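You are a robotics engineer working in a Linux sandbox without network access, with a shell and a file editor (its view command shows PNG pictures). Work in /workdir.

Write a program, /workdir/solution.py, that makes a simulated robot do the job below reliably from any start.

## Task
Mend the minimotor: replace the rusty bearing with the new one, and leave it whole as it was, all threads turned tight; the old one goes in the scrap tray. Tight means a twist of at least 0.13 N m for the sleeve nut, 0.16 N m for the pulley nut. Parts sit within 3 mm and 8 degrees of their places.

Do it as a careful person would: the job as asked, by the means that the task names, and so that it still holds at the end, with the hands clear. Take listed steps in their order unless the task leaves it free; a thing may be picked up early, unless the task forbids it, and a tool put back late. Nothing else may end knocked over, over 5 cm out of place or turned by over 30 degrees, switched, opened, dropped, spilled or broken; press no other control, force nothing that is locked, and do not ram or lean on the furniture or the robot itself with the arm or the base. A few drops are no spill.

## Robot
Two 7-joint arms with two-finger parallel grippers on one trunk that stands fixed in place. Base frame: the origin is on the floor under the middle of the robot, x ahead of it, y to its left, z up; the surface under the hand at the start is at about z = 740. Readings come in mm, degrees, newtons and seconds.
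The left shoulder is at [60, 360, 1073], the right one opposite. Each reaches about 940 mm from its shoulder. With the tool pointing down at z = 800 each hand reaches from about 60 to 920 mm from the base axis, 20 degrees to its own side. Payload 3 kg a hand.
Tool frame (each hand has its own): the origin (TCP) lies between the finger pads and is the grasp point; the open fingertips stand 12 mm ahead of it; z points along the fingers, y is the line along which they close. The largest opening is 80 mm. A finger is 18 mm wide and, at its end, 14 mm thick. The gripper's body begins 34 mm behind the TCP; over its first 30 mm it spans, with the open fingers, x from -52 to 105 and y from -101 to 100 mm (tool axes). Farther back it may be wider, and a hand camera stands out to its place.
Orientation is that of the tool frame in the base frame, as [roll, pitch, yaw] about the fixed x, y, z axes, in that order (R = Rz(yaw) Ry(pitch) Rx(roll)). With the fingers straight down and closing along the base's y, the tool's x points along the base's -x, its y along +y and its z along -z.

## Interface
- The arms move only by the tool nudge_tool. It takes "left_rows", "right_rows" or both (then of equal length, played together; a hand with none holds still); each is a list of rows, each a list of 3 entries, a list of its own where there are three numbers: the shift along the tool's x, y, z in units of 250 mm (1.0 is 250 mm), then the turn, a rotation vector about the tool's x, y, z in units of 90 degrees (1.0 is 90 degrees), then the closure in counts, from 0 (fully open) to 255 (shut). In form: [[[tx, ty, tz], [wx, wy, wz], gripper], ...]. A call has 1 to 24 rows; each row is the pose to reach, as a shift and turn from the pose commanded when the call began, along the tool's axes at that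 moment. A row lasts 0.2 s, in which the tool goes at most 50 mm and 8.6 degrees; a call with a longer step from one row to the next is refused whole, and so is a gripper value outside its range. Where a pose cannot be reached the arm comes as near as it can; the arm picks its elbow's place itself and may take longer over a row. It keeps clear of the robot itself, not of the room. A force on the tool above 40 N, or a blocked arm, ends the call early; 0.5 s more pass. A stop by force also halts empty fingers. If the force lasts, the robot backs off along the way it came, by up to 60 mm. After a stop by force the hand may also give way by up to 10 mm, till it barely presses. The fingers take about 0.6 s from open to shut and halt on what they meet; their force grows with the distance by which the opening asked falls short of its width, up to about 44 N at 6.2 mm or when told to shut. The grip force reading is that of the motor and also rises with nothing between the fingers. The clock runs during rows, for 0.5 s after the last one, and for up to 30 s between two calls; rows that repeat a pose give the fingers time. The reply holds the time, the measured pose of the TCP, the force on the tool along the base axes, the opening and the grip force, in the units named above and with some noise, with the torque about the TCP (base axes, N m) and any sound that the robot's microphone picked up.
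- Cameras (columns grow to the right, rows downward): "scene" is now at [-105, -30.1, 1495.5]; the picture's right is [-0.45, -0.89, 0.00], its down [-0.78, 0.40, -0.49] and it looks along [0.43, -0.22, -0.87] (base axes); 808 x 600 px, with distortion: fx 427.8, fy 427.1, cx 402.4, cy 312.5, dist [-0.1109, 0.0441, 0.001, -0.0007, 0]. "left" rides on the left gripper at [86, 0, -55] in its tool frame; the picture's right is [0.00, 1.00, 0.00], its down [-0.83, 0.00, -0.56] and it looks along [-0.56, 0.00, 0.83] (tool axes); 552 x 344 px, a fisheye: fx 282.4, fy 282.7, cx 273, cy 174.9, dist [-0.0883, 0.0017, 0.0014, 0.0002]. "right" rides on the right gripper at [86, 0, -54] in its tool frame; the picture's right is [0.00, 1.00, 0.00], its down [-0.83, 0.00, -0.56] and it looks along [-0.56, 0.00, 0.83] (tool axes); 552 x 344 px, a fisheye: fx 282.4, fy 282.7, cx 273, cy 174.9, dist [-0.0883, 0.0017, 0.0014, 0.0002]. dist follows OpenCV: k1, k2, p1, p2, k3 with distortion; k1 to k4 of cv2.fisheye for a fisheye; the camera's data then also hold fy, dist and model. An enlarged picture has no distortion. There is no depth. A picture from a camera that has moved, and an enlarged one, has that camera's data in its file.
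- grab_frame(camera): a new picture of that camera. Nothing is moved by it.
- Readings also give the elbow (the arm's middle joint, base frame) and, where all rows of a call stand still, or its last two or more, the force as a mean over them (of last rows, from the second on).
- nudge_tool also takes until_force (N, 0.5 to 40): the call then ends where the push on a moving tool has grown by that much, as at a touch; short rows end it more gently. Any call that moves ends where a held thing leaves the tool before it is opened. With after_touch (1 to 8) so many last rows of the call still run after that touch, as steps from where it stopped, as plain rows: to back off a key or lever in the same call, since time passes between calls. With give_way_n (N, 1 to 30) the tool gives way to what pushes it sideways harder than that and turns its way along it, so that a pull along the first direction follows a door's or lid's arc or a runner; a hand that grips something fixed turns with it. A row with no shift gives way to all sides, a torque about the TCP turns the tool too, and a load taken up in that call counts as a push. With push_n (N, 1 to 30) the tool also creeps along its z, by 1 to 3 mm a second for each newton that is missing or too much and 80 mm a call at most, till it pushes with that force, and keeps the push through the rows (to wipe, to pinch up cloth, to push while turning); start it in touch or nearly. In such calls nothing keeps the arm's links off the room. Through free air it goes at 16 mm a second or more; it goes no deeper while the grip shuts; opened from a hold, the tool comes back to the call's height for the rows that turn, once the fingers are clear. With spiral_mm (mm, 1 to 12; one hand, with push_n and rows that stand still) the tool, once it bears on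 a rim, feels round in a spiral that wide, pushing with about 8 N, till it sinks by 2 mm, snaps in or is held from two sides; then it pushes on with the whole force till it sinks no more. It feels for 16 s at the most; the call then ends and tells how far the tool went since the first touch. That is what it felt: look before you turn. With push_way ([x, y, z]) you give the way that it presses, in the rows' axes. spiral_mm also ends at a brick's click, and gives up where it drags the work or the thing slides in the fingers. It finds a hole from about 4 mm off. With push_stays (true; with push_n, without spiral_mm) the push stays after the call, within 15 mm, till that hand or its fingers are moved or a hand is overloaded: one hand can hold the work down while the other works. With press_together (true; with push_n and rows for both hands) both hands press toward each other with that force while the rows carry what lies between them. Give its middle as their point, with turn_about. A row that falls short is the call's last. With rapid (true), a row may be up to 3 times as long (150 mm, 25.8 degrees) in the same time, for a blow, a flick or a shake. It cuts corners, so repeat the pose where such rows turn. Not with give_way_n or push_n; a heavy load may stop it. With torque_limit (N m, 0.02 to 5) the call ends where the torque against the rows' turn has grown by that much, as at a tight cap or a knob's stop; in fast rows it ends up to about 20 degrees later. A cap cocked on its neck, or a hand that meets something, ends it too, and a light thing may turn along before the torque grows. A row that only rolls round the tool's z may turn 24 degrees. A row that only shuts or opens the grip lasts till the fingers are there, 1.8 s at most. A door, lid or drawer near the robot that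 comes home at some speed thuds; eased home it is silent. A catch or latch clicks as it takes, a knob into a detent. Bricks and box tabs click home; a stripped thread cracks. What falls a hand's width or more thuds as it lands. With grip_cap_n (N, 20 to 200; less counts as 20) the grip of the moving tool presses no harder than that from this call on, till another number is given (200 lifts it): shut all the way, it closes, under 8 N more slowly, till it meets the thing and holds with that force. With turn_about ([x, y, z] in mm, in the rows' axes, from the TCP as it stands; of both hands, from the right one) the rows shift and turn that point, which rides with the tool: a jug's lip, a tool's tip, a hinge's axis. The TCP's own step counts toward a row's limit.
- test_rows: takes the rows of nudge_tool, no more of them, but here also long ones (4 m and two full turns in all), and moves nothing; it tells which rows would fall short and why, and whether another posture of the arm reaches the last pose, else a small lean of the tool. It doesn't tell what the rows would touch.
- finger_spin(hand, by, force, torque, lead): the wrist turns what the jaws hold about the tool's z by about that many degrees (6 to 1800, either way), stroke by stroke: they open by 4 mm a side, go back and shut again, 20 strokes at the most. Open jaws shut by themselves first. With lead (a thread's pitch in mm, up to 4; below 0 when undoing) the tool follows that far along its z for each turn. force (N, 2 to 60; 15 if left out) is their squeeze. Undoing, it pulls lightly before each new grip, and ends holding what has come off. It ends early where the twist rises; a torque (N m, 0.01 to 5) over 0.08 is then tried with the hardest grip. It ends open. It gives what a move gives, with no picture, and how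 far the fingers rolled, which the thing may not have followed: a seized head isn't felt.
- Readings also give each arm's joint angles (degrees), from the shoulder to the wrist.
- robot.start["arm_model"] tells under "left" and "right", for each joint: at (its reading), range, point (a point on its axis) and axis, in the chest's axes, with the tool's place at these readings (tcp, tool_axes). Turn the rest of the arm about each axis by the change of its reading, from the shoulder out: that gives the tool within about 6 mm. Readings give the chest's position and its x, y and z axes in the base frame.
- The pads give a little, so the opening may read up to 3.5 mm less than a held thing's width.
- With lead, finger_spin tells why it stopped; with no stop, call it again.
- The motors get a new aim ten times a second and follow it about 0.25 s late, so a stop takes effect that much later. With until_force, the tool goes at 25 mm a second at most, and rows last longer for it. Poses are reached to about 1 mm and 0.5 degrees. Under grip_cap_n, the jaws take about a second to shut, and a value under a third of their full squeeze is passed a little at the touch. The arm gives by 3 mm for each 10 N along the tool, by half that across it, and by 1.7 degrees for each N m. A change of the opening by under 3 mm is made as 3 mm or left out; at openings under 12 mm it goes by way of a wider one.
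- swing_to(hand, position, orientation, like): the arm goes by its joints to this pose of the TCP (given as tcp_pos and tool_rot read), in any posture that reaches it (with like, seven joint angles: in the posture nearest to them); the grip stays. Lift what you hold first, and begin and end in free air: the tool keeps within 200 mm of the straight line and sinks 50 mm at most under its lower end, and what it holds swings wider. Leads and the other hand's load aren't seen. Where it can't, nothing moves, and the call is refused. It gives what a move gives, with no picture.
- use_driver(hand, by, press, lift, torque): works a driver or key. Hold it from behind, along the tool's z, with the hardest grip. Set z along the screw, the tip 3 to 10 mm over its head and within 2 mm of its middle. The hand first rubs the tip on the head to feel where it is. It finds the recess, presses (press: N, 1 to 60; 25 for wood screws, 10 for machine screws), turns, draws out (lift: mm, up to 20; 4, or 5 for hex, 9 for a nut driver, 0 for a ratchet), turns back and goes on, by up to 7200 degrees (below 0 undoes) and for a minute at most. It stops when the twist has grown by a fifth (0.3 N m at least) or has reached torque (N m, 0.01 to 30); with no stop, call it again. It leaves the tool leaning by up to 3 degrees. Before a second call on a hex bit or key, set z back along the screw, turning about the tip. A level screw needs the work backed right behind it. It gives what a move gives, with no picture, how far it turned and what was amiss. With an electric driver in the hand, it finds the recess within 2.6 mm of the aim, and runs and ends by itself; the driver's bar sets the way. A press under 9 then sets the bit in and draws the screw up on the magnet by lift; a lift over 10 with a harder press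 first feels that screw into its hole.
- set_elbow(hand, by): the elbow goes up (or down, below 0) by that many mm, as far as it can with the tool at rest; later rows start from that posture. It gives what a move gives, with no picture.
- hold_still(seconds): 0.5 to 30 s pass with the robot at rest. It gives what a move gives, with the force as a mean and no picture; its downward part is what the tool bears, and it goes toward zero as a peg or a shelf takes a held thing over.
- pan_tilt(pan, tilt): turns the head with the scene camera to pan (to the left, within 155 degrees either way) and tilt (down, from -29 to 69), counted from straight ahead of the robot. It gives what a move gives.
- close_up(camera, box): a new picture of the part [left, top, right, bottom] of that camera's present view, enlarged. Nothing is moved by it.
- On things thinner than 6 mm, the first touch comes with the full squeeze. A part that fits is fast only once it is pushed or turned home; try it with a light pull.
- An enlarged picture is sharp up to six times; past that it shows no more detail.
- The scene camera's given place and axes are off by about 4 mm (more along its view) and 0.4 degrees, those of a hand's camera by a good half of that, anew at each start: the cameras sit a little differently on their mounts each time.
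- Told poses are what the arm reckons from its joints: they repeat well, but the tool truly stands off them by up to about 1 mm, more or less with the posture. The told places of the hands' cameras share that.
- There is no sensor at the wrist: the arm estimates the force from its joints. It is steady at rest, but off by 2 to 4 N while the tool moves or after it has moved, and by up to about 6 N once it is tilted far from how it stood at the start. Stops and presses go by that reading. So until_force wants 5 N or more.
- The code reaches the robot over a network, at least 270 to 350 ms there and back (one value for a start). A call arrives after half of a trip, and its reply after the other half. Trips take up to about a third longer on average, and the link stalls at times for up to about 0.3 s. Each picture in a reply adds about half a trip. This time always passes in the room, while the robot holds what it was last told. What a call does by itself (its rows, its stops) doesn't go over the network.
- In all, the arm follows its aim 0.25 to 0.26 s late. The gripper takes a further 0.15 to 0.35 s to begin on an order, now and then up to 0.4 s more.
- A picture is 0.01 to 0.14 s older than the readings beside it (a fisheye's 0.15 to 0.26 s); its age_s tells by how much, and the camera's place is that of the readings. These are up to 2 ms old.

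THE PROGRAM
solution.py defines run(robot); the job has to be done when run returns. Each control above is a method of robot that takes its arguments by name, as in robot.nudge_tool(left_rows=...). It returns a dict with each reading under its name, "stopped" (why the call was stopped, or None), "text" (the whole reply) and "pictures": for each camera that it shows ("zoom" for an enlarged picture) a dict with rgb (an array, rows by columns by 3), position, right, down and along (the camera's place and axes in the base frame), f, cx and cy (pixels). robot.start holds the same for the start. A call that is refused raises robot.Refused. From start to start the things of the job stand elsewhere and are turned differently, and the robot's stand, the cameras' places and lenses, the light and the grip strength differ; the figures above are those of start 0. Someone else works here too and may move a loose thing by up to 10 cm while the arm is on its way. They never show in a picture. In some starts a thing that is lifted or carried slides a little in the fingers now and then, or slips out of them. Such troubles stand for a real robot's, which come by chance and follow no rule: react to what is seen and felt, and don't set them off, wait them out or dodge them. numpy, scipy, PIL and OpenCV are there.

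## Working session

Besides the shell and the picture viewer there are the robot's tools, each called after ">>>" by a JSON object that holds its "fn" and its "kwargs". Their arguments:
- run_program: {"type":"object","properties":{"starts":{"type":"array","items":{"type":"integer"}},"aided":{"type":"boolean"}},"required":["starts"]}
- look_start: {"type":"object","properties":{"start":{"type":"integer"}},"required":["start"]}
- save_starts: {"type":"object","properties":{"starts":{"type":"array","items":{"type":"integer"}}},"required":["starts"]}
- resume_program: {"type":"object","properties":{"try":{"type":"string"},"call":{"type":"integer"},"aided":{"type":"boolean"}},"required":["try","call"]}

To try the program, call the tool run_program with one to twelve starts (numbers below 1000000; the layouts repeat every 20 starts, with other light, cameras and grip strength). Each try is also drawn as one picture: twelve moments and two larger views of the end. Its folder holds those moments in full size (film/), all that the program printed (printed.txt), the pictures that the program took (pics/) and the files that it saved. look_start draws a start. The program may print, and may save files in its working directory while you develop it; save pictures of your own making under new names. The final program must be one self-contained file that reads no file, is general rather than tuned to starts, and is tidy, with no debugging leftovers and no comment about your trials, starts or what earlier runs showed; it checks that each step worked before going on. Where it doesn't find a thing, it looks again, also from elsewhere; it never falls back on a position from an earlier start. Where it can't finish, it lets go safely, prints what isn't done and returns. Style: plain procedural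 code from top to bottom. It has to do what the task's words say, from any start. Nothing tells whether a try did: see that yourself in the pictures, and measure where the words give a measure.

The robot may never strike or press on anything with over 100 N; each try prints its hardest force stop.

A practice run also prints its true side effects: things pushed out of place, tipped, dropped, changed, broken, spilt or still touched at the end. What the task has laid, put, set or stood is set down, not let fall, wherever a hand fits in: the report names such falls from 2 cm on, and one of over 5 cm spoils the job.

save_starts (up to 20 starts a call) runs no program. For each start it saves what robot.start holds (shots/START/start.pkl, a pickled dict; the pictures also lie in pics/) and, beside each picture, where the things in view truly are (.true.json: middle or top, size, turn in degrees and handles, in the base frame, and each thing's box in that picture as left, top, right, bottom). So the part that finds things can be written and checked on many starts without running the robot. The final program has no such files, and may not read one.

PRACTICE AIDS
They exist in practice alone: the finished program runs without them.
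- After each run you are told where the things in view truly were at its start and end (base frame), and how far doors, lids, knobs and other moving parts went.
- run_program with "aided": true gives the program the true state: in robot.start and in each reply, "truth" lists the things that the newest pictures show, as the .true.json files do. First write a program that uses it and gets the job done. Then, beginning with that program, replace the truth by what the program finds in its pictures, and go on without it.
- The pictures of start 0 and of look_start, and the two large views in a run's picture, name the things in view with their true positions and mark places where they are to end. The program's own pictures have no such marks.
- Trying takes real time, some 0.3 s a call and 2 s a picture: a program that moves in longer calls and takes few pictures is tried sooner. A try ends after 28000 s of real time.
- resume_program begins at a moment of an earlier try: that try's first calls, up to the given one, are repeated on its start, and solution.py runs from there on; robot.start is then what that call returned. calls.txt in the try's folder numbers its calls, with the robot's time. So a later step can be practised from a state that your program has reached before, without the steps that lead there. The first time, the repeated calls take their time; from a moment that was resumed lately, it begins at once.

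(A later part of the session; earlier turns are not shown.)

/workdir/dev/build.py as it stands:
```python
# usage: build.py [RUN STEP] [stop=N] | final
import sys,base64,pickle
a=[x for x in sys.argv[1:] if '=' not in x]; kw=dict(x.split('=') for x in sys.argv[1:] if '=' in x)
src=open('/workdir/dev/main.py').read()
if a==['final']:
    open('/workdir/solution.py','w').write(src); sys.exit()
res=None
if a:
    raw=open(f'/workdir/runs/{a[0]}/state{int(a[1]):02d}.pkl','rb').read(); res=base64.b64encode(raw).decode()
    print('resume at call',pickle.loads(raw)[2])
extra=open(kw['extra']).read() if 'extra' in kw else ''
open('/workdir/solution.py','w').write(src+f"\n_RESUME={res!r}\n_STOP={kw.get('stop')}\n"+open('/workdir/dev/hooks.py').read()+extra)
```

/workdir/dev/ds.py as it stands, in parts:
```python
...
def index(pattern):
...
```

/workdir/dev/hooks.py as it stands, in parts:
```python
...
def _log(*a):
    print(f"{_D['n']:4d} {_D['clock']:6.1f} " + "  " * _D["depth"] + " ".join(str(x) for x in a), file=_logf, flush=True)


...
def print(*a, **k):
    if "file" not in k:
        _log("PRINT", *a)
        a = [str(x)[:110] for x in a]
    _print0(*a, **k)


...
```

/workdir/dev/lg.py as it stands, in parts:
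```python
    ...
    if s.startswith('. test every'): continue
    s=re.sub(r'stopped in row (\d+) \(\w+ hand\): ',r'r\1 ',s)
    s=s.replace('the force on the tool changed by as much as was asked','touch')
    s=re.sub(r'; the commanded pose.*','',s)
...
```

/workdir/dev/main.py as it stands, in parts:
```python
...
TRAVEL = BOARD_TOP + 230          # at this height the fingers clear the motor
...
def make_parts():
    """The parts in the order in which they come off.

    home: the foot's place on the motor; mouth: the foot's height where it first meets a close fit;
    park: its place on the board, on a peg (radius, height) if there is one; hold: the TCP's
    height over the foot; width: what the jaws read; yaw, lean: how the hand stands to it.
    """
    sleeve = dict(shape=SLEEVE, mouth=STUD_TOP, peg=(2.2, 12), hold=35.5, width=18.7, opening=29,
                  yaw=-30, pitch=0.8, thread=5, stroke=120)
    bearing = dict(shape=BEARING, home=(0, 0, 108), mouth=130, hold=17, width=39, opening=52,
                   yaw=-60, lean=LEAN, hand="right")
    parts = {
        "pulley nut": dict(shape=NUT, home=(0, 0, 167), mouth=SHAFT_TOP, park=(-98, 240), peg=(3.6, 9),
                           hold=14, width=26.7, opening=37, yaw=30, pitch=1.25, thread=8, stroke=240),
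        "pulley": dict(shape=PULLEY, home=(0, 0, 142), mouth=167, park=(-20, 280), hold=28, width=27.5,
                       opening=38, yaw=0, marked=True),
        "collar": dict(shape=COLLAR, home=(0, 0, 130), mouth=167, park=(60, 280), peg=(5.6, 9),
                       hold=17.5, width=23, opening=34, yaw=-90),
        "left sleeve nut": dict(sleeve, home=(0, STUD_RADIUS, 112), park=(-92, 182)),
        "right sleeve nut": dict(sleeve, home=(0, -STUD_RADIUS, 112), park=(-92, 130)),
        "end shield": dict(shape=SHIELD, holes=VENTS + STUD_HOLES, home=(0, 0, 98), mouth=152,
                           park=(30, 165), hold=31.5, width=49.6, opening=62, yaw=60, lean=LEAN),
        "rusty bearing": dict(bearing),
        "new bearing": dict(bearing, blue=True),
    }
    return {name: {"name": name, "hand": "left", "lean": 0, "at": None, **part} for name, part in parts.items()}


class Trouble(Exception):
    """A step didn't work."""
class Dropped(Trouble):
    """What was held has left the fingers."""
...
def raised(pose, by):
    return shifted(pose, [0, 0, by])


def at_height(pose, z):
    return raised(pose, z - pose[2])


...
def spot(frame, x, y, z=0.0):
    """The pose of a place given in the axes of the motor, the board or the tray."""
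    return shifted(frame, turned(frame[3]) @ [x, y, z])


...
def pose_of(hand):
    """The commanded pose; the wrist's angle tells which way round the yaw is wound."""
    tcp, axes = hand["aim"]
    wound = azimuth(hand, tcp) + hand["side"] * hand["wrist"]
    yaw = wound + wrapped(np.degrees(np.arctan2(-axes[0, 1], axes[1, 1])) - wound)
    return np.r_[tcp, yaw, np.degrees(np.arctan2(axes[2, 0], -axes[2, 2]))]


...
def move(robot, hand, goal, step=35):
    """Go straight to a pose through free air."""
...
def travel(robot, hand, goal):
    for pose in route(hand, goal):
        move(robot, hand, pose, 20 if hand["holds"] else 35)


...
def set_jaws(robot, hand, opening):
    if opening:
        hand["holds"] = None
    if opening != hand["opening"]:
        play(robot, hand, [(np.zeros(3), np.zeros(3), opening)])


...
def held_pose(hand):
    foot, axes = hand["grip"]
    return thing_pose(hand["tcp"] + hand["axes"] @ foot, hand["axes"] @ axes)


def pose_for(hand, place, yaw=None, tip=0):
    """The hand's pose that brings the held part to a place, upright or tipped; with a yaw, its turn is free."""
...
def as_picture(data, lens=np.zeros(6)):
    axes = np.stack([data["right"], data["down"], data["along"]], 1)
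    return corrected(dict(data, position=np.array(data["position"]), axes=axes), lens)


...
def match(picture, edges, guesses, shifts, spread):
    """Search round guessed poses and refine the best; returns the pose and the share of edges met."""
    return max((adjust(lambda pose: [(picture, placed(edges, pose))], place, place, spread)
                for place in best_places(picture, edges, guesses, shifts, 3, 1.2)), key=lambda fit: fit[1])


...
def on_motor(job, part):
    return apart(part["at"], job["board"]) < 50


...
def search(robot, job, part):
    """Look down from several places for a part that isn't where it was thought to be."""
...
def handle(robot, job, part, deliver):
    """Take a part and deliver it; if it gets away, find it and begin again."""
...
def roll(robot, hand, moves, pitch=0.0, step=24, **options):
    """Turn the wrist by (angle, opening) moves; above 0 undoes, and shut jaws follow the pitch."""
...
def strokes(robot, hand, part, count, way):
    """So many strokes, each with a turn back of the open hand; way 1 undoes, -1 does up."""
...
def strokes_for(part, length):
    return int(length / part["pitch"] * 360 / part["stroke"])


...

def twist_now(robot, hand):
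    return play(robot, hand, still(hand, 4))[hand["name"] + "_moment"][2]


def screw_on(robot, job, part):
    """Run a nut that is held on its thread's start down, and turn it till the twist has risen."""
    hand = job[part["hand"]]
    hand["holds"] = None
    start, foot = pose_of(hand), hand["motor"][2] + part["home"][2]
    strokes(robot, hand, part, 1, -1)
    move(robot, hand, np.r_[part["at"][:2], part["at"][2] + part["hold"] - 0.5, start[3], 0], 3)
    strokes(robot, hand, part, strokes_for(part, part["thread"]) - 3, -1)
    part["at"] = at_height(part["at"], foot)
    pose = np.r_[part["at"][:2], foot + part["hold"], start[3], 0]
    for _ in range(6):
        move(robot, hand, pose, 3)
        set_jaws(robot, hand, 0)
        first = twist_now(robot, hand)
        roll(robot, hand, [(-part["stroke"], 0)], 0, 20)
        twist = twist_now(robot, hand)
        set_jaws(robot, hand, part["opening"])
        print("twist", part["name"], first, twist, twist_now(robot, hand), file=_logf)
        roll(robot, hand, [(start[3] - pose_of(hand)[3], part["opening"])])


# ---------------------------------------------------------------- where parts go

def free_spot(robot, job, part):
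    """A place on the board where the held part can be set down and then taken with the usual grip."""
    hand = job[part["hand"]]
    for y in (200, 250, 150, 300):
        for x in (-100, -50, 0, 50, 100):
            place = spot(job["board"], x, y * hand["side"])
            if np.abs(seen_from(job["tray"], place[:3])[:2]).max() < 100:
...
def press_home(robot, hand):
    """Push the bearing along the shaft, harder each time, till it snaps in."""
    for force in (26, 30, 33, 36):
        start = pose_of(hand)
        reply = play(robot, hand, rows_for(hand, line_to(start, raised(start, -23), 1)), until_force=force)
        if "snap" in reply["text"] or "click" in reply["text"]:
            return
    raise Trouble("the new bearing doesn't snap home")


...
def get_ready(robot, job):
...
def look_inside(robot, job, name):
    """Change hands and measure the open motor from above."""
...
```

```bash
cd /workdir; for s in 2 3 4 5 6 7 8 9 11 12; do python3 - $s <<'E'
import sys,re,collections
d=collections.defaultdict(list); g=0
for l in open(f'runs/025_start{sys.argv[1]}/log.txt'):
    m=re.match(r'twist (.*) (\S+) (\S+) (\S+)$',l)
    if m: d[m[1]].append(f"{float(m[3])-float(m[4]):.2f}({float(m[2]):.2f},{float(m[4]):.2f})")
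    m=re.search(r'w 18.\d g (\S+)',l)
    if m: g=m[1]
for k,v in d.items(): print(sys.argv[1],g,k[:6],' '.join(v))
E
done; for s in 2 3 4 5 6 7 8 9 11 12; do grep -A4 "> press_home" runs/025_start$s/log.txt | grep "2[0-9]r" | sed -E 's/ j7.*E \[[^]]*\]//; s/; the commanded pose is now the measured one//; s/stopped in row/r/; s/M \[[^]]*\]//; s/ +/ /g; s/the force on the tool changed by as much as was asked//' | cut -c1-200 ; done
```

```text
2 44.9 right  -0.04(-0.06,-0.17) 0.02(-0.07,-0.06) 0.10(-0.09,-0.19) 0.02(-0.26,0.00) -0.04(-0.06,-0.15) 0.12(0.02,-0.11)
2 44.9 left s 0.02(-0.18,-0.06) 0.02(-0.11,-0.13) -0.05(-0.22,-0.10) 0.02(-0.21,-0.01) 0.03(0.05,-0.09) -0.04(-0.10,-0.17)
2 44.9 pulley 0.00(-0.21,-0.02) 0.17(-0.05,-0.09) 0.26(-0.03,0.05) 0.25(-0.03,-0.07) 0.27(-0.15,-0.20) 0.12(-0.17,-0.12)
3 44.4 right  -0.14(0.02,0.18) -0.11(0.05,0.14) 0.05(0.15,0.03) 0.10(0.05,0.01) 0.08(0.19,0.09) 0.02(0.04,0.12)
3 44.4 left s 0.09(0.14,-0.07) 0.00(-0.04,0.04) 0.15(-0.04,0.04) 0.19(0.12,-0.04) 0.18(0.02,-0.01) 0.17(0.13,-0.05)
3 44.4 pulley -0.08(0.04,0.22) 0.17(-0.05,0.10) 0.08(-0.01,0.06) 0.27(-0.04,0.08) 0.35(-0.07,0.11) 0.48(0.15,-0.03)
4 40.6 right  -0.01(-0.06,-0.04) 0.00(0.03,0.04) 0.07(0.08,-0.04) 0.16(-0.10,-0.09) 0.17(-0.01,-0.02) 0.11(0.00,-0.09)
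4 40.6 left s -0.05(-0.04,0.03) -0.04(0.00,0.01) -0.04(0.06,0.07) -0.01(-0.11,-0.01) 0.02(-0.16,0.05) 0.22(-0.01,-0.12)
4 40.6 pulley 0.04(0.04,0.13) 0.19(0.07,-0.05) 0.08(-0.06,0.01) 0.12(-0.05,0.15) 0.17(-0.11,0.03) 0.16(0.11,0.07)
5 40.0 right  -0.13(0.04,0.19) 0.01(0.32,0.18) 0.06(0.08,0.11) 0.00(0.01,0.06) 0.02(0.07,-0.01) 0.11(0.13,0.06)
5 40.0 left s 0.00(0.09,0.07) -0.04(-0.06,0.11) -0.03(-0.02,0.11) 0.14(-0.04,-0.14) 0.02(0.02,-0.14) 0.02(0.07,0.01)
5 40.0 pulley -0.01(0.07,0.04) 0.18(-0.12,-0.10) 0.11(0.14,0.09) 0.26(-0.09,0.18) 0.37(-0.01,0.00) 0.41(-0.01,0.09)
6 42.9 right  -0.01(0.01,0.08) -0.02(-0.04,0.05) 0.12(0.03,-0.07) 0.07(-0.03,-0.14) 0.01(-0.07,0.13) 0.04(0.02,-0.05)
6 42.9 left s 0.22(0.10,-0.04) -0.02(0.07,-0.03) 0.07(-0.12,0.03) 0.01(0.01,0.01) 0.08(0.02,0.04) 0.12(0.12,0.01)
6 42.9 pulley 0.01(0.09,0.13) 0.26(-0.01,-0.10) 0.30(0.09,0.01) 0.28(0.03,0.03) 0.38(0.00,0.13) 0.06(0.19,0.11)
7 38.0 right  -0.02(-0.14,-0.05) -0.02(-0.08,-0.01) 0.08(-0.04,-0.02) 0.08(0.03,-0.04) -0.05(0.06,-0.08) 0.05(0.03,-0.05)
7 38.0 left s -0.02(-0.15,-0.09) -0.01(-0.01,-0.04) 0.08(0.00,-0.10) 0.05(-0.04,-0.03) 0.09(0.02,-0.08) 0.08(-0.13,-0.04)
7 38.0 pulley -0.02(-0.12,-0.05) 0.17(-0.07,-0.07) 0.25(-0.08,0.00) 0.30(-0.01,0.00) 0.23(-0.10,0.01) 0.28(-0.05,-0.03)
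8 35.3 right  -0.02(0.02,0.06) 0.05(0.00,-0.02) 0.16(0.06,-0.01) 0.08(0.04,0.08) 0.09(0.09,-0.03) 0.07(0.09,0.01)
8 35.3 left s 0.00(-0.03,0.05) -0.02(0.03,0.12) 0.08(0.01,0.11) 0.13(0.10,0.03) 0.16(0.07,0.01) 0.05(0.03,0.09)
8 35.3 pulley 0.00(-0.01,-0.01) 0.10(0.01,0.10) 0.00(0.08,0.09) 0.15(0.01,0.22) 0.25(0.05,0.03) 0.32(0.12,0.05)
9 43.3 right  0.00(-0.07,0.10) 0.01(0.05,0.13) 0.15(-0.02,0.06) 0.07(0.06,-0.03) 0.11(0.17,0.02) 0.10(-0.07,0.07)
9 43.3 left s 0.00(0.10,0.22) -0.01(0.04,0.12) 0.12(0.10,0.12) 0.14(0.06,0.04) 0.08(0.11,0.05) 0.11(0.06,0.15)
9 43.3 pulley -0.08(0.09,0.09) 0.35(0.08,0.04) -0.03(0.19,0.13) 0.08(0.05,0.13) 0.14(0.05,0.07) 0.18(-0.02,0.04)
11 35.1 right  0.02(0.17,-0.04) -0.01(-0.01,0.03) -0.05(0.04,0.11) 0.10(0.11,0.02) 0.07(0.15,0.01) 0.18(0.06,0.03)
11 35.1 left s 0.00(0.02,0.09) -0.15(-0.10,0.07) 0.04(-0.08,0.00) 0.03(-0.10,0.12) 0.01(0.06,-0.04) 0.08(0.04,0.10)
12 44.0 right  -0.01(-0.04,0.01) 0.00(0.06,0.01) 0.08(0.05,-0.04) 0.11(0.15,0.06) 0.10(-0.06,0.07) 0.19(0.07,0.01)
12 44.0 left s -0.02(0.04,0.01) -0.02(-0.03,0.10) 0.15(-0.10,-0.07) 0.12(0.11,0.09) 0.03(-0.15,-0.03) 0.16(-0.06,-0.04)
12 44.0 pulley -0.03(0.09,0.14) 0.09(0.06,0.05) 0.05(0.09,0.08) 0.12(0.17,0.09) 0.08(0.04,0.09) 0.15(-0.10,0.14)
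 247 594.6 . r 24r {'until_force': 26} [504.4, -3.1, 881.4] [-179.8, -42.6, 119.9] F [1.4, -1.7, -0.4] w 39.1 g 44.5 STOP r 12 (right hand): ; the commanded pose now lies on the row's line, as far alo
 252 583.9 . r 24r {'until_force': 26} [455.5, 95.3, 879.7] [-179.9, -44.3, 119.5] F [-0.1, 0.6, -1.4] w 38.9 g 43.0 STOP r 15 (right hand): ; the commanded pose now lies on the row's line, as far alo
 279 612.0 . r 24r {'until_force': 26} [453.6, 196.1, 879.5] [179.2, -43.1, 119.5] F [-0.5, 0.2, 1.4] w 39.0 g 41.1 STOP r 18 (right hand): ; the commanded pose now lies on the row's line, as far alon
 247 575.8 . r 24r {'until_force': 26} [554.3, 97.2, 881.4] [179.4, -42.4, 119.8] F [-3.9, 0.1, -2.9] w 38.9 g 39.8 STOP r 16 (right hand): ; the commanded pose now lies on the row's line, as far alon
 251 575.4 . r 24r {'until_force': 26} [553.5, 146.0, 882.0] [179.6, -42.1, 121.1] F [-0.7, -1.0, 0.1] w 38.9 g 43.0 STOP r 16 (right hand): ; the commanded pose now lies on the row's line, as far alo
 254 601.2 . r 24r {'until_force': 26} [454.6, 146.3, 881.2] [-180.0, -43.8, 120.5] F [1.1, 0.3, 0.2] w 39.1 g 37.5 STOP r 14 (right hand): ; the commanded pose now lies on the row's line, as far alon
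 251 568.5 . r 24r {'until_force': 26} [455.5, -5.0, 880.1] [179.6, -42.1, 120.9] F [0.6, 2.1, 1.5] w 39.2 g 35.0 STOP r 15 (right hand): ; the commanded pose now lies on the row's line, as far along 
 248 583.3 . r 24r {'until_force': 26} [503.4, 194.8, 880.5] [179.8, -42.5, 120.7] F [1.3, 3.6, 0.2] w 39.0 g 42.5 STOP r 16 (right hand): ; the commanded pose now lies on the row's line, as far along
 248 565.5 . r 24r {'until_force': 26} [455.4, 96.7, 880.8] [179.9, -42.7, 120.2] F [-1.2, -0.7, 1.5] w 39.0 g 35.0 STOP r 14 (right hand): ; the commanded pose now lies on the row's line, as far alon
 346 660.5 . r 24r {'until_force': 26} [453.8, 46.8, 881.3] [-179.8, -42.7, 120.5] F [-0.1, -1.9, 0.6] w 38.9 g 43.9 STOP r 14 (right hand): ; the commanded pose now lies on the row's line, as far alo
```

```bash
cd /workdir; for s in 2 4 9 11 12; do echo "== $s"; grep -n -B5 -A8 -E "PRINT.*slipped|above 40|over 40| 40 N" runs/025_start$s/log.txt | grep -E "\. [lr] |match|PRINT|--" | sed -E 's/ j7.*E \[[^]]*\]//; s/M \[[^]]*\]//; s/; the commanded pose is now the measured one//; s/cpu.*//; s/ +/ /g; s/^[0-9]+[-:]//' | cut -c1-180; done
```

```text
== 2
 549 1239.0 . l 11r [504.9, -2.1, 938.1] [179.9, 0.0, -149.6] F [0.8, -1.1, 3.2] w 37.2 g 0.0 
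 550 1240.3 . l 2r [504.7, -3.0, 937.8] [179.9, -0.1, -149.8] F [-1.2, -0.1, 1.4] w 37.2 g 0.1 
 551 1241.8 . l 1r [504.8, -3.1, 937.8] [179.9, -0.1, -149.8] F [-0.5, -1.0, 1.8] w 27.1 g 44.4 
 552 1243.5 . l 4r [504.8, -3.1, 937.8] [179.9, -0.1, -149.8] F [-0.5, -0.9, 1.8] w 27.1 g 44.8 
 553 1246.6 . l 12r [504.5, -3.7, 938.6] [-179.8, -0.2, 11.9] F [0.0, -2.5, 3.1] w 26.4 g 45.0 STOP stopped in row 12 (left hand): the force on the tool passed its limit at 40 N (t
 554 1248.4 . l 4r [504.5, -3.7, 938.6] [-179.8, -0.3, 11.9] F [-0.1, -2.0, 2.9] w 26.4 g 44.6 
 555 1249.7 . l 1r [504.5, -3.7, 938.5] [-179.8, -0.3, 11.9] F [-0.4, -1.0, 2.9] w 37.4 g 0.1 
 556 1251.3 . l 4r [504.5, -3.7, 938.6] [-179.8, -0.3, 11.9] F [-0.4, -1.0, 2.9] w 37.4 g 0.0 
 557 1254.0 . l 9r [504.0, -3.7, 938.4] [-179.9, 0.2, -149.6] F [-1.3, 0.2, 3.1] w 37.4 g 0.1 
 558 1255.7 . l 4r [504.2, -3.1, 973.2] [-180.0, 0.2, -150.1] F [0.6, -2.4, 2.3] w 37.4 g 0.1 
== 4
 85 184.8 . l 2r [454.7, 193.7, 971.7] [-180.0, 0.1, 179.9] F [-1.4, -2.8, -2.5] w 27.6 g 41.4 
 86 188.9 . l 16r [433.3, 474.6, 972.5] [-180.0, 0.1, 179.9] F [-0.9, -2.5, -0.3] w 27.6 g 41.0 
 87 191.8 . l 10r [434.2, 474.6, 800.0] [-180.0, 0.1, 179.9] F [-0.3, -1.2, 1.4] w 0.0 g 32.1 STOP stopped in row 10 (left hand): the held thing left the tool 
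 87 191.8 PRINT the pulley slipped out; trying again
 88 193.2 . l 1r [434.1, 474.6, 800.0] [-180.0, 0.1, 179.9] F [-0.3, -1.2, 1.5] w 38.0 g 0.1 
 89 196.8 . l 14r [433.1, 474.7, 986.7] [-180.0, 0.1, 179.9] F [-0.2, -1.6, -0.2] w 38.0 g 0.1 
 90 199.7 . l 10r [454.6, 192.7, 987.0] [179.9, 0.1, 179.8] F [0.1, -1.1, 0.2] w 38.0 g 0.1 
 91 200.9 . l 2r [453.7, 193.9, 962.4] [-180.0, 0.1, 179.8] F [0.3, -1.1, 0.3] w 38.0 g 0.0 
 92 200.9 match m024 sight met 0.11 pose [449. 199.54 899.07 -0. 0. -0. ] off [-5.31 5.97 0.05 -0. -0. -0. ] 
--
 511 1078.0 . l 5r {'until_force': 30} [433.7, 474.3, 790.8] [180.0, -0.2, -180.0] F [-0.6, -1.1, -1.9] w 27.6 g 41.4 
 512 1079.4 . l 3r {'until_force': 15} [433.4, 474.5, 800.0] [180.0, -0.2, -180.0] F [-0.7, -1.5, -1.4] w 27.6 g 40.8 
 513 1081.0 . l 10r [432.4, 474.3, 893.0] [179.8, 0.1, 180.0] F [-1.3, -2.1, 0.8] w 0.0 g 28.3 STOP stopped in row 5 (left hand): the held thing left the tool 
 513 1081.0 PRINT the pulley slipped out; trying again
 514 1082.7 . l 1r [432.6, 474.5, 892.5] [179.9, 0.0, 180.0] F [-0.2, -2.3, 0.2] w 38.0 g 0.1 
 515 1085.1 . l 8r [432.0, 474.0, 986.7] [179.9, 0.0, 180.0] F [0.1, -1.5, 0.0] w 38.0 g 0.1 
 517 1087.4 . l 6r [432.9, 475.3, 820.0] [179.9, 0.0, 180.0] F [-1.1, -1.1, 1.3] w 38.0 g 0.0 
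== 9
 449 1003.7 . l 3r {'until_force': 15} [566.1, 473.4, 789.4] [-180.0, 0.2, 90.6] F [-0.5, -1.2, -0.4] w 22.8 g 43.3 
 450 1006.6 . l 10r [565.7, 473.4, 961.5] [-180.0, 0.2, 90.6] F [1.9, -1.1, 0.4] w 22.8 g 42.9 
 451 1008.8 . l 16r [536.2, 340.7, 965.1] [179.9, 0.0, 90.3] F [1.0, -1.7, 2.2] w 0.0 g 33.7 STOP stopped in row 8 (left hand): the held thing left the tool ['heard: thud']
 451 1008.8 PRINT the collar slipped out; trying again
 452 1010.5 . l 1r [536.1, 340.8, 965.1] [179.9, 0.1, 90.2] F [0.8, -1.7, 2.1] w 34.1 g 0.0 
 453 1011.9 . l 3r [535.9, 340.7, 987.0] [179.9, 0.1, 90.2] F [1.2, -1.6, 0.3] w 34.1 g 0.0 
 455 1014.2 . l 5r [566.0, 474.1, 986.9] [-179.9, -0.2, 90.6] F [0.5, -1.1, 2.2] w 34.1 g 0.1 
--
 516 1117.8 . l 5r {'until_force': 30} [407.5, 434.0, 777.2] [-179.9, 0.1, -149.5] F [-1.0, -0.4, -0.3] w 26.5 g 43.0 
 517 1119.3 . l 3r {'until_force': 15} [407.8, 433.9, 785.0] [-179.9, 0.1, -149.5] F [-0.7, -0.7, -1.0] w 26.5 g 42.8 
 518 1122.0 . l 10r [408.0, 433.4, 960.0] [-179.9, 0.1, -149.5] F [0.9, -0.2, 3.4] w 0.0 g 33.3 STOP stopped in row 10 (left hand): the held thing left the tool ['heard: thud']
 518 1122.0 PRINT the pulley nut slipped out; trying again
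 519 1123.4 . l 1r [407.6, 433.3, 960.2] [-179.9, 0.0, -149.5] F [1.0, -0.1, 3.8] w 37.1 g 0.0 
 520 1124.9 . l 3r [407.6, 433.0, 987.4] [-179.9, 0.0, -149.5] F [0.3, 0.7, 3.2] w 37.1 g 0.0 
 522 1127.6 . l 7r [407.4, 433.9, 806.3] [-179.9, 0.0, -150.0] F [0.2, 0.2, 2.0] w 37.1 g 0.0 
== 11
 493 1046.5 . l 5r {'until_force': 30} [357.5, 336.7, 777.0] [179.9, 0.0, -150.7] F [0.4, 0.4, -0.6] w 26.9 g 34.9 
 494 1047.9 . l 3r {'until_force': 15} [357.3, 336.5, 785.6] [179.9, 0.0, -150.7] F [0.0, -0.1, 0.0] w 26.9 g 34.8 
 495 1049.7 . l 10r [356.7, 337.6, 849.2] [-179.8, 0.0, -150.7] F [0.7, 1.2, 0.3] w 0.0 g 26.9 STOP stopped in row 4 (left hand): the held thing left the tool 
 495 1049.7 PRINT the pulley nut slipped out; trying again
 496 1051.1 . l 1r [356.8, 337.2, 849.4] [-179.8, 0.0, -150.8] F [0.3, 1.5, 0.5] w 37.0 g 0.0 
 497 1054.1 . l 11r [356.2, 337.8, 986.8] [-179.9, 0.0, -150.8] F [0.8, -0.7, 0.3] w 37.0 g 0.1 
 499 1057.3 . l 7r [356.7, 336.9, 806.5] [179.9, -0.2, -150.8] F [1.8, 0.5, 1.2] w 37.0 g 0.1 
== 12
 69 159.7 . l 3r [356.6, 285.8, 784.6] [-179.9, 0.2, -150.0] F [0.9, 0.8, -1.0] w 27.1 g 44.1 
 70 161.6 . l 10r {'until_force': 6} [357.0, 285.0, 778.4] [-179.9, 0.3, -149.9] F [0.8, 0.7, -0.8] w 27.1 g 44.2 STOP stopped in row 5 (left hand): the force on the tool changed b
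 71 163.3 . l 3r {'push_n': 8, 'spiral_mm': 3, 'push_way': [0.01, 0.0, 1.0]} [356.8, 284.8, 771.0] [-180.0, 0.3, -149.9] F [1.5, 1.2, -1.9] w 27.1 g 44.3 STOP stopped in row 3 (lef
 72 164.5 . l 1r [356.8, 284.8, 770.9] [-180.0, 0.2, -149.9] F [1.2, 0.9, -1.4] w 37.0 g 0.1 
 73 166.1 . l 4r [356.9, 285.1, 805.4] [-180.0, 0.3, -149.9] F [1.7, 1.3, -1.1] w 37.0 g 0.0 
 74 166.1 match m022 sight met 0.87 pose [356.07 285.47 756.75 -0.1 -0. 0. ] off [-0.19 0.28 -0.22 -0. -0. 0. ] 
--
 217 504.5 . r 4r [452.7, 47.4, 961.2] [-180.0, -41.8, 120.4] F [-0.4, -0.9, -1.2] w 24.8 g 0.1 STOP stopped in row 4 (right hand): the held thing left the tool 
 217 504.5 PRINT the rusty bearing slipped out; trying again
 218 506.1 . r 1r [453.0, 47.1, 960.9] [-179.9, -41.9, 120.3] F [-0.5, -0.8, -1.3] w 51.8 g 0.3 
 219 507.5 . r 3r [452.9, 47.1, 987.2] [-179.9, -41.9, 120.3] F [-0.5, -1.9, 0.5] w 51.8 g 0.1 
 220 509.1 . r 4r [453.2, 47.2, 916.7] [-179.9, -41.9, 120.3] F [-0.6, -2.5, -1.2] w 51.8 g 0.1 
 221 509.1 match m045 sight met 0.36 pose [453.34 47.44 865.25 0.06 0. 0. ] off [ 0.03 0.11 0.23 0. -0. 0. ] 
--
 554 1075.2 . l 3r [453.2, 47.3, 946.1] [179.9, -0.5, 90.3] F [0.3, 1.7, 0.6] w 22.4 g 43.9 
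 555 1077.5 . l 20r {'until_force': 6} [453.5, 46.1, 937.9] [179.9, -0.4, 90.3] F [0.0, -0.1, -2.0] w 22.4 g 44.4 STOP stopped in row 7 (left hand): the force on the tool changed b
 556 1082.0 . l 3r {'push_n': 8, 'spiral_mm': 3, 'push_way': [-0.01, -0.0, 1.0]} [453.7, 45.0, 904.6] [179.7, -0.9, 90.2] F [-0.8, -0.9, 0.0] w 22.4 g 43.6 STOP stopped in row 3 (l
 557 1083.4 . l 1r [453.7, 45.0, 904.6] [179.7, -0.9, 90.2] F [-1.2, -0.8, -0.4] w 33.7 g 0.1 
 558 1085.0 . l 4r [454.2, 45.3, 939.8] [-179.9, -0.7, 90.3] F [0.7, 1.5, -1.1] w 33.7 g 0.0 
 559 1085.0 match m087 sight met 0.58 pose [452.89 44.79 886.8 -0.4 0. -0. ] off [ 0.14 0.28 -0.16 -0. 0. -0. ] 
--
 577 1113.3 . l 3r [452.7, 45.8, 956.3] [179.7, -0.4, -179.6] F [-1.0, 0.9, -0.6] w 27.7 g 44.5 
 578 1116.8 . l 18r {'until_force': 6} [453.1, 45.7, 934.2] [179.7, -0.4, -179.6] F [1.0, -0.5, -3.3] w 27.7 g 44.3 STOP stopped in row 13 (left hand): the force on the tool change
 579 1122.6 . l 3r {'push_n': 8, 'spiral_mm': 3, 'push_way': [-0.01, -0.01, 1.0]} [453.7, 45.2, 927.6] [179.9, -0.6, -179.6] F [-2.1, 0.9, -0.6] w 27.7 g 43.4 STOP stopped in row 3
 580 1124.0 . l 1r [454.8, 45.4, 927.6] [179.9, -0.6, -179.6] F [-0.4, 1.2, -0.6] w 37.6 g 0.1 
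 581 1125.6 . l 4r [453.7, 45.3, 962.4] [-180.0, -0.6, -179.6] F [0.0, 1.8, -0.7] w 37.6 g 0.2 
 582 1125.6 match m092 sight met 0.44 pose [453.78 45.6 899.05 1. 0. 0. ] off [-0.03 0.02 0.09 -0. 0. 0. ] 
```

```bash
cd /workdir; for s in 2 3 5 8 9; do echo "$s: $(grep 'sight_motor met' runs/025_start$s/log.txt | sed -E 's/.*pose \[ *([^]]*)\] off.*/\1/' | awk '{printf "%s,%s,%s | ", $1,$2,$4}')"; done; grep -l "finger_spin" runs/*/calls.txt | head -20; grep -h -i -E "twist|rolled" runs/0{0,1}*/printed.txt runs/0{0,1}*/log.txt 2>/dev/null | cut -c1-420 | sort | uniq | head -14; python3 dev/lg.py 024_start13 376 386 1 | cut -c1-200; grep -h "40 N" runs/025_start12/log.txt | sed -E 's/ j7.*E \[[^]]*\]//' | cut -c1-400
```

```text
2: 504.96,-2.34,-0.35 | 504.71,-2.08,-0.27 | 504.92,-2.94,-0.3 | 504.81,-2.26,-0.25 | 505.02,-2.08,0.16 | 504.91,-2.14,0.13 | 504.85,-2.19,0.07 | 
3: 455.53,96.06,-0.12 | 456.73,96.35,0.02 | 456.22,95.42,0.11 | 457.2,95.89,0.01 | 456.87,96.06,-0.89 | 456.7,96.11,-0.88 | 456.89,96.39,-0.86 | 
5: 554.1,97.49,-0.1 | 554.74,97.3,0. | 554.77,96.55,-0.16 | 554.86,96.49,-0.47 | 554.75,96.97,-0.65 | 554.89,97.14,-0.66 | 554.78,97.06,-0.69 | 
8: 454.73,-4.67,0.56 | 455.14,-5.9,0.52 | 455.05,-7.43,0.48 | 454.82,-7.91,0.85 | 454.85,-7.94,0.17 | 454.98,-7.51,0.18 | 454.95,-7.78,0.19 | 
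9: 503.48,193.73,0.42 | 505.22,193.66,0.21 | 504.7,193.15,0.14 | 505.15,192.52,0.47 | 504.72,192.75,0.14 | 504.88,192.82,0.17 | 505.,193.01,0.11 | 
runs/005_start0/calls.txt
runs/008_start0/calls.txt
runs/019_start0/calls.txt
dict_keys(['stopped', 'text', 'clock', 'left_tcp_pos', 'left_tool_rot', 'left_ft_force', 'left_mean force', 'left_moment', 'left_width', 'left_grip_force', 'left_joint angles', 'left_elbow', 'right_tcp_pos', 'right_tool_rot', 'right_ft_force', 'right_mean force', 'right_moment', 'right_width', 'right_grip_force', 'right_joint angles', 'right_elbow', 'chest position', 'chest axes', 'head pan, tilt', 'fingers rolled', 
spin {'by': -1800, 'force': 30, 'lead': -1.25} t 122.2 [454.3, -5.0, 939.8] [179.6, 0.1, -124.6] F [0.6, 0.5, 1.7] M [-0.13, -0.03, -0.13] w 41.8 g 0.1 stop None ['fingers rolled: -830.0', 'strokes: 6'] []
spin {'by': -1800, 'force': 30, 'lead': -1.25} t 185.3 [454.7, -4.0, 942.5] [180.0, -0.2, -124.6] F [0.2, -0.3, 1.4] M [-0.07, -0.09, -0.03] w 41.8 g 0.1 stop None ['fingers rolled: -720.0', 'strokes: 5'] []
spin {'by': -1800, 'force': 30, 'lead': -1.25} t 232.1 [454.8, -4.1, 948.7] [-179.9, 0.3, -124.8] F [0.4, -1.1, 0.4] M [0.08, -0.07, -0.11] w 26.8 g 26.1 stop it has come off its thread and is still held ['fingers rolled: -540.0', 'strokes: 4', 'stopped: it has come off its thread and is still held'] []
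spin {'by': -30, 'force': 30, 'torque': 0.16, 'lead': 0.8} t 754.7 [457.6, 43.8, 905.9] [-179.5, -0.2, -155.7] F [0.6, 1.1, 1.3] M [-0.09, 0.04, -0.02] w 76.2 g 0.1 stop the twist at the wrist rose to the torque asked for ['stops so far: 2, the hardest at 40 N', 'fingers rolled: -11.0', 'strokes: 2', 'stopped: the twist at the wrist rose to the torque asked for'] []
spin {'by': -360, 'force': 30, 'torque': 0.6, 'lead': -1.25} t 55.0 [454.5, -4.7, 937.2] [179.9, 0.0, 125.2] F [1.3, 0.3, 0.5] M [0.02, -0.11, -0.07] w 42.8 g 0.0 stop None ['fingers rolled: -360.0', 'strokes: 5'] []
376 855.1 . l 4r [456.1 241.1 936.5] [180.0 -0.7 150.0] F [0.2 1.0 -1.0] M [0.08] w 18.4 g 42.0
377 855.1 m076 measure_grip met 0.22 pose [456.51 240.59 902.4 -0.31 -0.35 1.05] off [0.72 -0.47 1.32 -0. -0.29 0.55]
377 855.1 m077 measure_grip met 0.56 pose [455.93 240.46 895.56 -0.31 -1.81 1.66] off [0.14 -0.6 -5.52 -0. -1.75 1.16]
378 855.1 m078 sight_motor met 0.54 pose [456.66 195.17 756.97 -0.05 -0. 0.] off [0.51 0.05 -0. 0.01 0. 0.]
379 855.1 m079 sight_pin met 0.56 pose [456.17 240.04 868.96 -0.05 -0. 0.] off [-0.53 -0.13 -0.01 0. 0. -0.]
379 855.1 > put left sleeve nut [456.17 240.04 873.97 -0.05 -0. 0.] 884.97 -30.06
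380 858.5 . l 2r [456.1 241.4 941.6] [-179.9 0.0 150.0] F [0.2 1.4 -1.6] M [0.17] w 18.4 g 42.0
381 858.5 m080 measure_grip met 0.58 pose [455.89 240.35 900.91 -0.32 -2.26 1.26] off [-0.43 -0.1 0.25 -0. -0.01 0.16]
382 860.5 . l 3r [456.4 241.2 929.9] [-179.9 0.0 150.0] F [0.7 0.9 -1.7] M [-0.03] w 18.4 g 42.0
383 863.3 . l 11r {uf: 6} [456.1 239.9 914.8] [-179.9 0.0 150.0] F [1.1 -0.3 -0.5] M [0.23] w 18.4 g 42.1 STOP r10 touch
383 863.3 > screw_on left sleeve nut
384 866.7 . l 11r [455.8 240.1 914.7] [179.9 -0.4 150.2] F [1.9 1.6 -1.5] M [0.19] w 29.2 g 0.0
385 868.2 . l 3r [456.5 239.3 908.6] [180.0 0.0 149.7] F [1.4 1.1 -0.7] M [0.13] w 29.2 g 0.1
386 875.6 . l 24r [456.3 240.0 908.6] [180.0 0.2 150.1] F [0.9 0.9 -2.3] M [0.08] w 28.6 g 0.1
  71  163.3         . l 3r {'push_n': 8, 'spiral_mm': 3, 'push_way': [0.01, 0.0, 1.0]} [356.8, 284.8, 771.0] [-180.0, 0.3, -149.9] F [1.5, 1.2, -1.9] M [-0.13, 0.09, 0.0] w 27.1 g 44.3 STOP stopped in row 3 (left hand): the force on the tool passed its limit at 40 N (the readings are from after the stop); the commanded pose is now the measured one 
  71  163.3            text: stops so far: 1, the hardest at 40 N | stopped in row 3 (left hand): the force on the tool passed its limit at 40 N (the readings are from after the stop); the commanded pose is now the measured one
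 556 1082.0            text: the left tool went since the first touch: [0.0, -1.1, -33.0] | stops so far: 1, the hardest at 40 N | stopped in row 3 (left hand): it sank and bears again, or is held from two sides; the commanded pose is now the measured one
 579 1122.6            text: the left tool went since the first touch: [0.7, -0.4, 0.0] | stops so far: 1, the hardest at 40 N | stopped in row 3 (left hand): it sank and bears again, or is held from two sides; the commanded pose is now the measured one
```

```bash
cd /workdir; python3 dev/lg.py 025_start12 217 330 0 | grep -v touch | cut -c1-150 | head -50; grep -n "heard" runs/025_start*/log.txt | grep -c snap
```

```text
217 504.5 . r 4r [452.7 47.4 961.2] [-180.0 -41.8 120.4] F [-0.4 -0.9 -1.2] M [-0.01] w 24.8 g 0.1 STOP r4 the held thing left the tool
217 504.5 ! scrap Dropped the rusty bearing slipped out
217 504.5 PRINT the rusty bearing slipped out; trying again
221 509.1 m045 sight met 0.36 pose [453.34 47.44 865.25 0.06 0. 0.] off [0.03 0.11 0.23 0. -0. 0.]
231 526.5 oblong ([447.75 -208.25 772.4 -90. 0. 0.],)
236 533.4 oblong ([448.25 -209.25 772.4 -90. 0. 0.],)
237 533.4 m046 measure_grip met 0.71 pose [448.05 -207.98 810.73 -0.8 -13.57 -7.79] off [0.11 -0.52 -0.32 -0. -1.4 -0.67]
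242 541.6 m047 sight met 0.70 pose [447.15 -206.8 760.87 -90. -0. -0.] off [-0.6 1.45 -0.13 0. -0. -0.]
242 541.6 ===== 9 press on the new bearing
246 546.8 m048 sight met 0.72 pose [499.4 -57.15 756.89 0. 0. 0.] off [1.22 0.63 -0.11 0. 0. 0.]
250 554.0 m049 sight met 0.01 pose [498.19 -62.61 756.9 0. 0. 0.] off [-1.21 -5.45 0. -0. -0. -0.]
251 554.0 m050 sight met 0.03 pose [498.78 -58.84 781.9 0. 0. 0.] off [-0.62 -1.68 25.01 -0. -0. -0.]
255 559.9 m051 sight met 0.70 pose [508.93 -120.53 756.84 0. 0. 0.] off [1.03 1.62 -0.16 -0. 0. 0.]
259 568.0 m052 sight met 0.58 pose [509.52 -121.13 756.48 0. 0. 0.] off [0.59 -0.59 -0.36 0. 0. 0.]
282 590.5 m053 measure_grip met 0.51 pose [354.56 -106.37 772.04 15.2 -0.39 -0.36] off [0.66 -1.73 -0.61 0. -0.61 -0.38]
287 597.5 m054 sight met 0.57 pose [354.06 -102.39 756.57 14.9 0. 0.] off [-0.71 1.35 -0.4 0. 0. 0.]
296 601.6 m055 sight met 0.58 pose [354.15 -102.48 756.59 14.9 0. 0.] off [0.09 -0.09 -0.39 0. 0. 0.]
317 617.4 m056 measure_grip met 0.51 pose [354. -105.91 772.02 14.9 -0.55 -0.46] off [0.4 -1.21 -0.95 0. -0.55 -0.46]
322 624.0 m057 sight met 0.63 pose [353.81 -103.53 756.69 14.9 0. 0.] off [-0.14 1.15 -0.29 0. 0. 0.]
twist right sleeve nut -0.04 0.0 0.01
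twist right sleeve nut 0.06 0.01 0.01
twist right sleeve nut 0.05 0.04 -0.04
twist right sleeve nut 0.15 0.17 0.06
twist right sleeve nut -0.06 0.17 0.07
twist right sleeve nut 0.07 0.2 0.01
twist left sleeve nut 0.04 -0.01 0.01
twist left sleeve nut -0.03 0.08 0.1
twist left sleeve nut -0.1 0.08 -0.07
twist left sleeve nut 0.11 0.21 0.09
twist left sleeve nut -0.15 0.0 -0.03
twist left sleeve nut -0.06 0.12 -0.04
twist pulley nut 0.09 0.11 0.14
twist pulley nut 0.06 0.14 0.05
twist pulley nut 0.09 0.13 0.08
twist pulley nut 0.17 0.21 0.09
twist pulley nut 0.04 0.17 0.09
twist pulley nut -0.1 0.29 0.14
10
```

```bash
cd /workdir; python3 dev/lg.py 025_start12 256 345 2 | grep -E "clear_pose|test|\. r|take|park" | sed -E 's/ F \[.*//' | cut -c1-170 | awk '!/test/ || n++<12' | head -70
```

```text
256 559.9 < clear_pose [508.93 -120.53 773.84 -74.38 0.]
257 565.9 . r 12r [508.9, -120.5, 987.2] [180.0, 0.1, 105.6]
258 568.0 . r 7r [508.7, -120.7, 809.0] [180.0, 0.1, 105.6]
260 570.0 . r 3r [509.6, -121.1, 793.5] [180.0, 0.1, 105.6]
261 571.9 . r 6r {'until_force': 8} [509.6, -121.1, 773.6] [180.0, 0.1, 105.6]
262 573.8 . r 1r [509.5, -121.2, 773.6] [180.0, 0.1, 105.6]
263 575.6 . r 5r {'until_force': 30} [509.7, -121.0, 780.1] [180.0, 0.1, 105.6]
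264 577.0 . r 3r {'until_force': 15} [509.4, -121.5, 787.3] [180.0, 0.1, 105.6]
264 577.0 > park new bearing
264 577.0 > clear_pose new bearing
265 577.0 < clear_pose [553.68 -154.78 773.73 -29.4 -0.1]
265 577.0 > clear_pose new bearing
266 577.0 . test right hand would fall short: row 6, 7, 8 (row 6: joint 7 at its end (1 is at the shoulder); short by 3.0 mm and 103.0 degrees; another posture of the arm
266 577.0 > clear_pose new bearing
267 577.0 < clear_pose [553.69 -204.78 773.73 -29.4 -0.1]
267 577.0 > clear_pose new bearing
268 577.0 . test right hand would fall short: row 6, 7 (row 6: joint 7 at its end (1 is at the shoulder); short by 3.0 mm and 70.0 degrees; another posture of the arm rea
269 577.0 . test right hand would fall short: row 6, 7, 8 (row 6: joint 7 at its end (1 is at the shoulder); short by 4.0 mm and 94.0 degrees; another posture of the arm 
269 577.0 > clear_pose new bearing
270 577.0 < clear_pose [353.68 -104.79 773.73 -59.4 -0.1]
270 577.0 > clear_pose new bearing
271 577.0 . test right hand would fall short: row 6, 7, 8 (row 6: joint 7 at its end (1 is at the shoulder); short by 9.0 mm and 116.0 degrees; another posture of the arm
272 577.0 . test right hand would fall short: row 6, 7, 8 (row 6: joint 2, 7 at its end (1 is at the shoulder); short by 10.0 mm and 102.0 degrees; another posture of the
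273 577.0 . test right hand would fall short: row 6, 7, 8 (row 6: joint 7 at its end (1 is at the shoulder); short by 8.0 mm and 90.0 degrees; another posture of the arm 
274 577.0 . test right hand would fall short: row 6, 7, 8, 9 (row 6: the arm would meet the robot's body; short by 7.0 mm and 109.0 degrees; another posture of the arm re
275 577.0 . test right hand would fall short: row 6, 7, 8, 9 (row 6: joint 7 at its end (1 is at the shoulder); short by 7.0 mm and 98.0 degrees; another posture of the a
276 577.0 . test right hand would fall short: row 6, 7 (row 6: joint 7 at its end (1 is at the shoulder); short by 11.0 mm and 110.0 degrees; another posture of the arm r
277 577.0 < clear_pose [353.68 -104.79 773.97 -14.38 42.]
277 577.0 > clear_pose new bearing
278 577.0 < clear_pose [353.68 -104.79 773.73 -59.4 -0.1]
279 585.2 . r 10r [509.3, -121.3, 960.9] [180.0, 0.1, 105.6]
280 587.8 . r 9r [353.8, -105.3, 961.1] [180.0, -0.1, 120.8]
281 590.5 . r 10r [353.9, -104.7, 789.4] [179.9, -0.1, 120.8]
283 592.5 . r 3r [353.1, -104.4, 778.4] [179.9, -0.6, 120.6]
284 594.5 . r 6r {'until_force': 6} [354.2, -102.2, 774.0] [179.9, -0.6, 120.5]
285 595.9 . r 1r [354.2, -102.2, 773.9] [179.9, -0.6, 120.5]
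286 597.5 . r 4r [353.8, -102.1, 808.4] [179.9, -0.6, 120.5]
287 597.5 > take new bearing
287 597.5 > clear_pose new bearing
288 597.5 . test right hand would fall short: row 6, 7 (row 6: joint 7 at its end (1 is at the shoulder); short by 0.0 mm and 81.0 degrees; another posture of the arm rea
289 597.5 . test right hand would fall short: row 6, 7, 8 (row 6: joint 2, 7 at its end (1 is at the shoulder); short by 2.0 mm and 104.0 degrees; another posture of the 
290 597.5 . test right hand would fall short: row 6, 7, 8 (row 6: joint 7 at its end (1 is at the shoulder); short by 0.0 mm and 91.0 degrees; another posture of the arm 
293 597.5 > clear_pose new bearing
294 597.5 < clear_pose [354.06 -102.39 773.97 -59.38 0.]
295 601.6 . r 2r [353.8, -102.0, 808.3] [-179.9, -0.2, 120.6]
297 603.6 . r 3r [354.0, -102.8, 794.5] [-179.8, -0.2, 120.5]
298 605.8 . r 7r {'until_force': 8} [354.2, -102.5, 774.0] [179.7, 0.0, 120.5]
299 607.6 . r 1r [354.2, -102.5, 774.0] [179.7, 0.0, 120.5]
300 609.4 . r 5r {'until_force': 30} [354.3, -102.5, 779.9] [-179.7, 0.3, 120.5]
301 610.8 . r 3r {'until_force': 15} [354.3, -102.6, 788.2] [-179.7, 0.3, 120.5]
301 610.8 > park new bearing
301 610.8 > clear_pose new bearing
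302 610.8 < clear_pose [553.73 -154.7 774. -29.49 -0.]
302 610.8 > clear_pose new bearing
303 610.8 > clear_pose new bearing
304 610.8 < clear_pose [553.73 -204.7 774. -29.49 -0.]
304 610.8 > clear_pose new bearing
306 610.8 > clear_pose new bearing
307 610.8 < clear_pose [353.76 -104.75 774. -59.49 -0.]
307 610.8 > clear_pose new bearing
314 610.8 < clear_pose [353.68 -104.79 773.97 -14.38 42.]
314 610.8 > clear_pose new bearing
315 610.8 < clear_pose [353.76 -104.75 774. -59.49 -0.]
316 617.4 . r 2r [353.6, -104.7, 790.0] [179.7, 0.0, 120.5]
318 619.3 . r 3r [353.4, -103.9, 778.9] [179.9, -0.6, 120.5]
319 621.1 . r 5r {'until_force': 6} [353.7, -103.6, 774.3] [179.9, -0.6, 120.5]
320 622.5 . r 1r [353.7, -103.6, 774.3] [179.9, -0.6, 120.5]
321 624.0 . r 4r [353.8, -103.6, 809.2] [179.9, -0.6, 120.5]
322 624.0 > take new bearing
322 624.0 > clear_pose new bearing
```

```bash
cd /workdir
python3 - <<'E'
s=open('dev/main.py').read()
a=s.index('def twist_now'); b=s.index('# ---------------------------------------------------------------- where parts go')
s=s[:a]+'''def screw_on(robot, job, part):
    """Run a nut that is held on its thread's start down, and turn it tight."""
    hand = job[part["hand"]]
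    hand["holds"] = None
    yaw, count = pose_of(hand)[3], strokes_for(part, part["thread"]) - 1
    strokes(robot, hand, part, 1, -1)
    move(robot, hand, np.r_[part["at"][:2], part["at"][2] + part["hold"] - 0.5, yaw, 0], 3)
    strokes(robot, hand, part, count - 1, -1)
    part["at"] = at_height(part["at"], hand["motor"][2] + part["home"][2])
    pose = np.r_[raised(part["at"], part["hold"])[:3], yaw, 0]
    to_go, signs = part["turn"] - count * part["stroke"], 0
    for _ in range(20):
        move(robot, hand, pose, 3)
        set_jaws(robot, hand, 0)
        if to_go > 0:
            roll(robot, hand, [(-min(to_go + 5, part["stroke"]), 0)], part["pitch"], 15)
            to_go -= part["stroke"]
        elif roll(robot, hand, [(-48, 0)], 0, 8, torque_limit=part["tight"] + 0.04):
            signs += 1
            roll(robot, hand, [(-12, 0)], 0, 4)
        else:
            signs = max(0, signs - 1)
        roll(robot, hand, [(yaw - pose_of(hand)[3], part["opening"])])
        if signs == 3:
            return
    raise Trouble(f"the {part['name']} doesn't get tight")


'''+s[b:]
s=s.replace("yaw=-30, pitch=0.8, thread=5, stroke=120)","yaw=-30, pitch=0.8, thread=5, turn=2200, stroke=120, tight=0.13)")
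s=s.replace("pitch=1.25, thread=8, stroke=240),","pitch=1.25, thread=8, turn=2160, stroke=240, tight=0.16),")
s=s.replace("for force in (26, 30, 33, 36):","for force in (26, 31, 36):")
open('dev/main.py','w').write(s)
E
cat > dev/x_drop.py <<'E'

# ---- drop experiment
import random as _rnd
_A = dict(left=None, k=0)
_play1 = play


def play(robot, hand, rows, **o):
    if _A["left"] is not None and hand["holds"] and not o:
        if _A["left"] < len(rows):
            i = _A["left"]
            rows = rows[:i] + [(s, t, hand["holds"]["opening"] + 8) for s, t, _ in rows[i:i + 4]]
            _A["left"] = None
        else:
            _A["left"] -= len(rows)
    return _play1(robot, hand, rows, **o)


def _record(robot, job, part, at):
    hand = job[part["hand"]]
    robot.hold_still(seconds=3)
    move(robot, hand, at_height(pose_of(hand), max(TRAVEL, hand["tcp"][2])), 15)
    set_jaws(robot, hand, 80)
    pics, truth = [], {}
    for x, y, yaw in ((20, 200, 0), (-60, 60, 0), (20, -170, 0), (100, 30, 0)):
        place = spot(job["board"], x, y)
        try:
            travel(robot, hand, np.r_[place[:2], TRAVEL + 20, yaw, 34])
        except Trouble:
            continue
        r = robot.grab_frame(camera=hand["name"])
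        p = as_picture(r["pictures"][hand["name"]], hand["lens"])
        pics.append((p, r["truth"]))
    _A["k"] += 1
    _pickle.dump(dict(part=part["name"], pics=pics, board=job["board"], tray=job["tray"], at=at,
                      parts={n: p["at"] for n, p in job["parts"].items()}), open(f"drop{_A['k']:02d}.pkl", "wb"))
    key = part["name"].replace("left ", "").replace("right ", "")
    seen = {tuple(x["centre"]) for _, t in pics for x in t if "centre" in x and (x["name"].endswith(key))}
    _log("DROP", _A["k"], part["name"], "from", at[:3] - job["board"][:3], "->", [np.round(np.array(c) - job["board"][:3]).tolist() for c in seen])
    return [np.array(c) for c in seen], hand


def _dropper(robot, job, part):
    hand = job[part["hand"]]
    y = part.get("park", (0, -200))
    _A["left"] = _rnd.randrange(1, 16)
    try:
        travel(robot, hand, pose_for(hand, raised(spot(job["board"], *y), 20), pose_of(hand)[3]))
        _A["left"] = None
        set_jaws(robot, hand, part["opening"])
    except Dropped:
        pass
    _A["left"], hand["holds"] = None, None
    at = held_pose(hand)
    old = part["at"]
    seen, hand = _record(robot, job, part, at)
    if any(np.linalg.norm(c[:2] - old[:2]) < 3 for c in seen) and on_motor(job, part):
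        set_jaws(robot, hand, part["opening"])
        raise Dropped("fell back")
    part["at"] = None


def _plan0(robot, job):
    _rnd.seed(int(abs(robot.start["left_tcp_pos"][0]) * 1000 + robot.start["pictures"]["scene"]["f"] * 1000))
    parts = job["parts"]
    outer = [part for part in parts.values() if "park" in part]
    steps = [("find the motor", lambda: get_ready(robot, job))]
    steps += [(f"take off the {p['name']}", lambda p=p: handle(robot, job, p, _dropper)) for p in outer]
    steps += [("look at the rusty bearing", lambda: look_inside(robot, job, "right")),
              ("scrap the rusty bearing", lambda: handle(robot, job, parts["rusty bearing"], _dropper))]
    return steps
E
python3 dev/build.py extra=dev/x_drop.py
```

```text
(no output)
```

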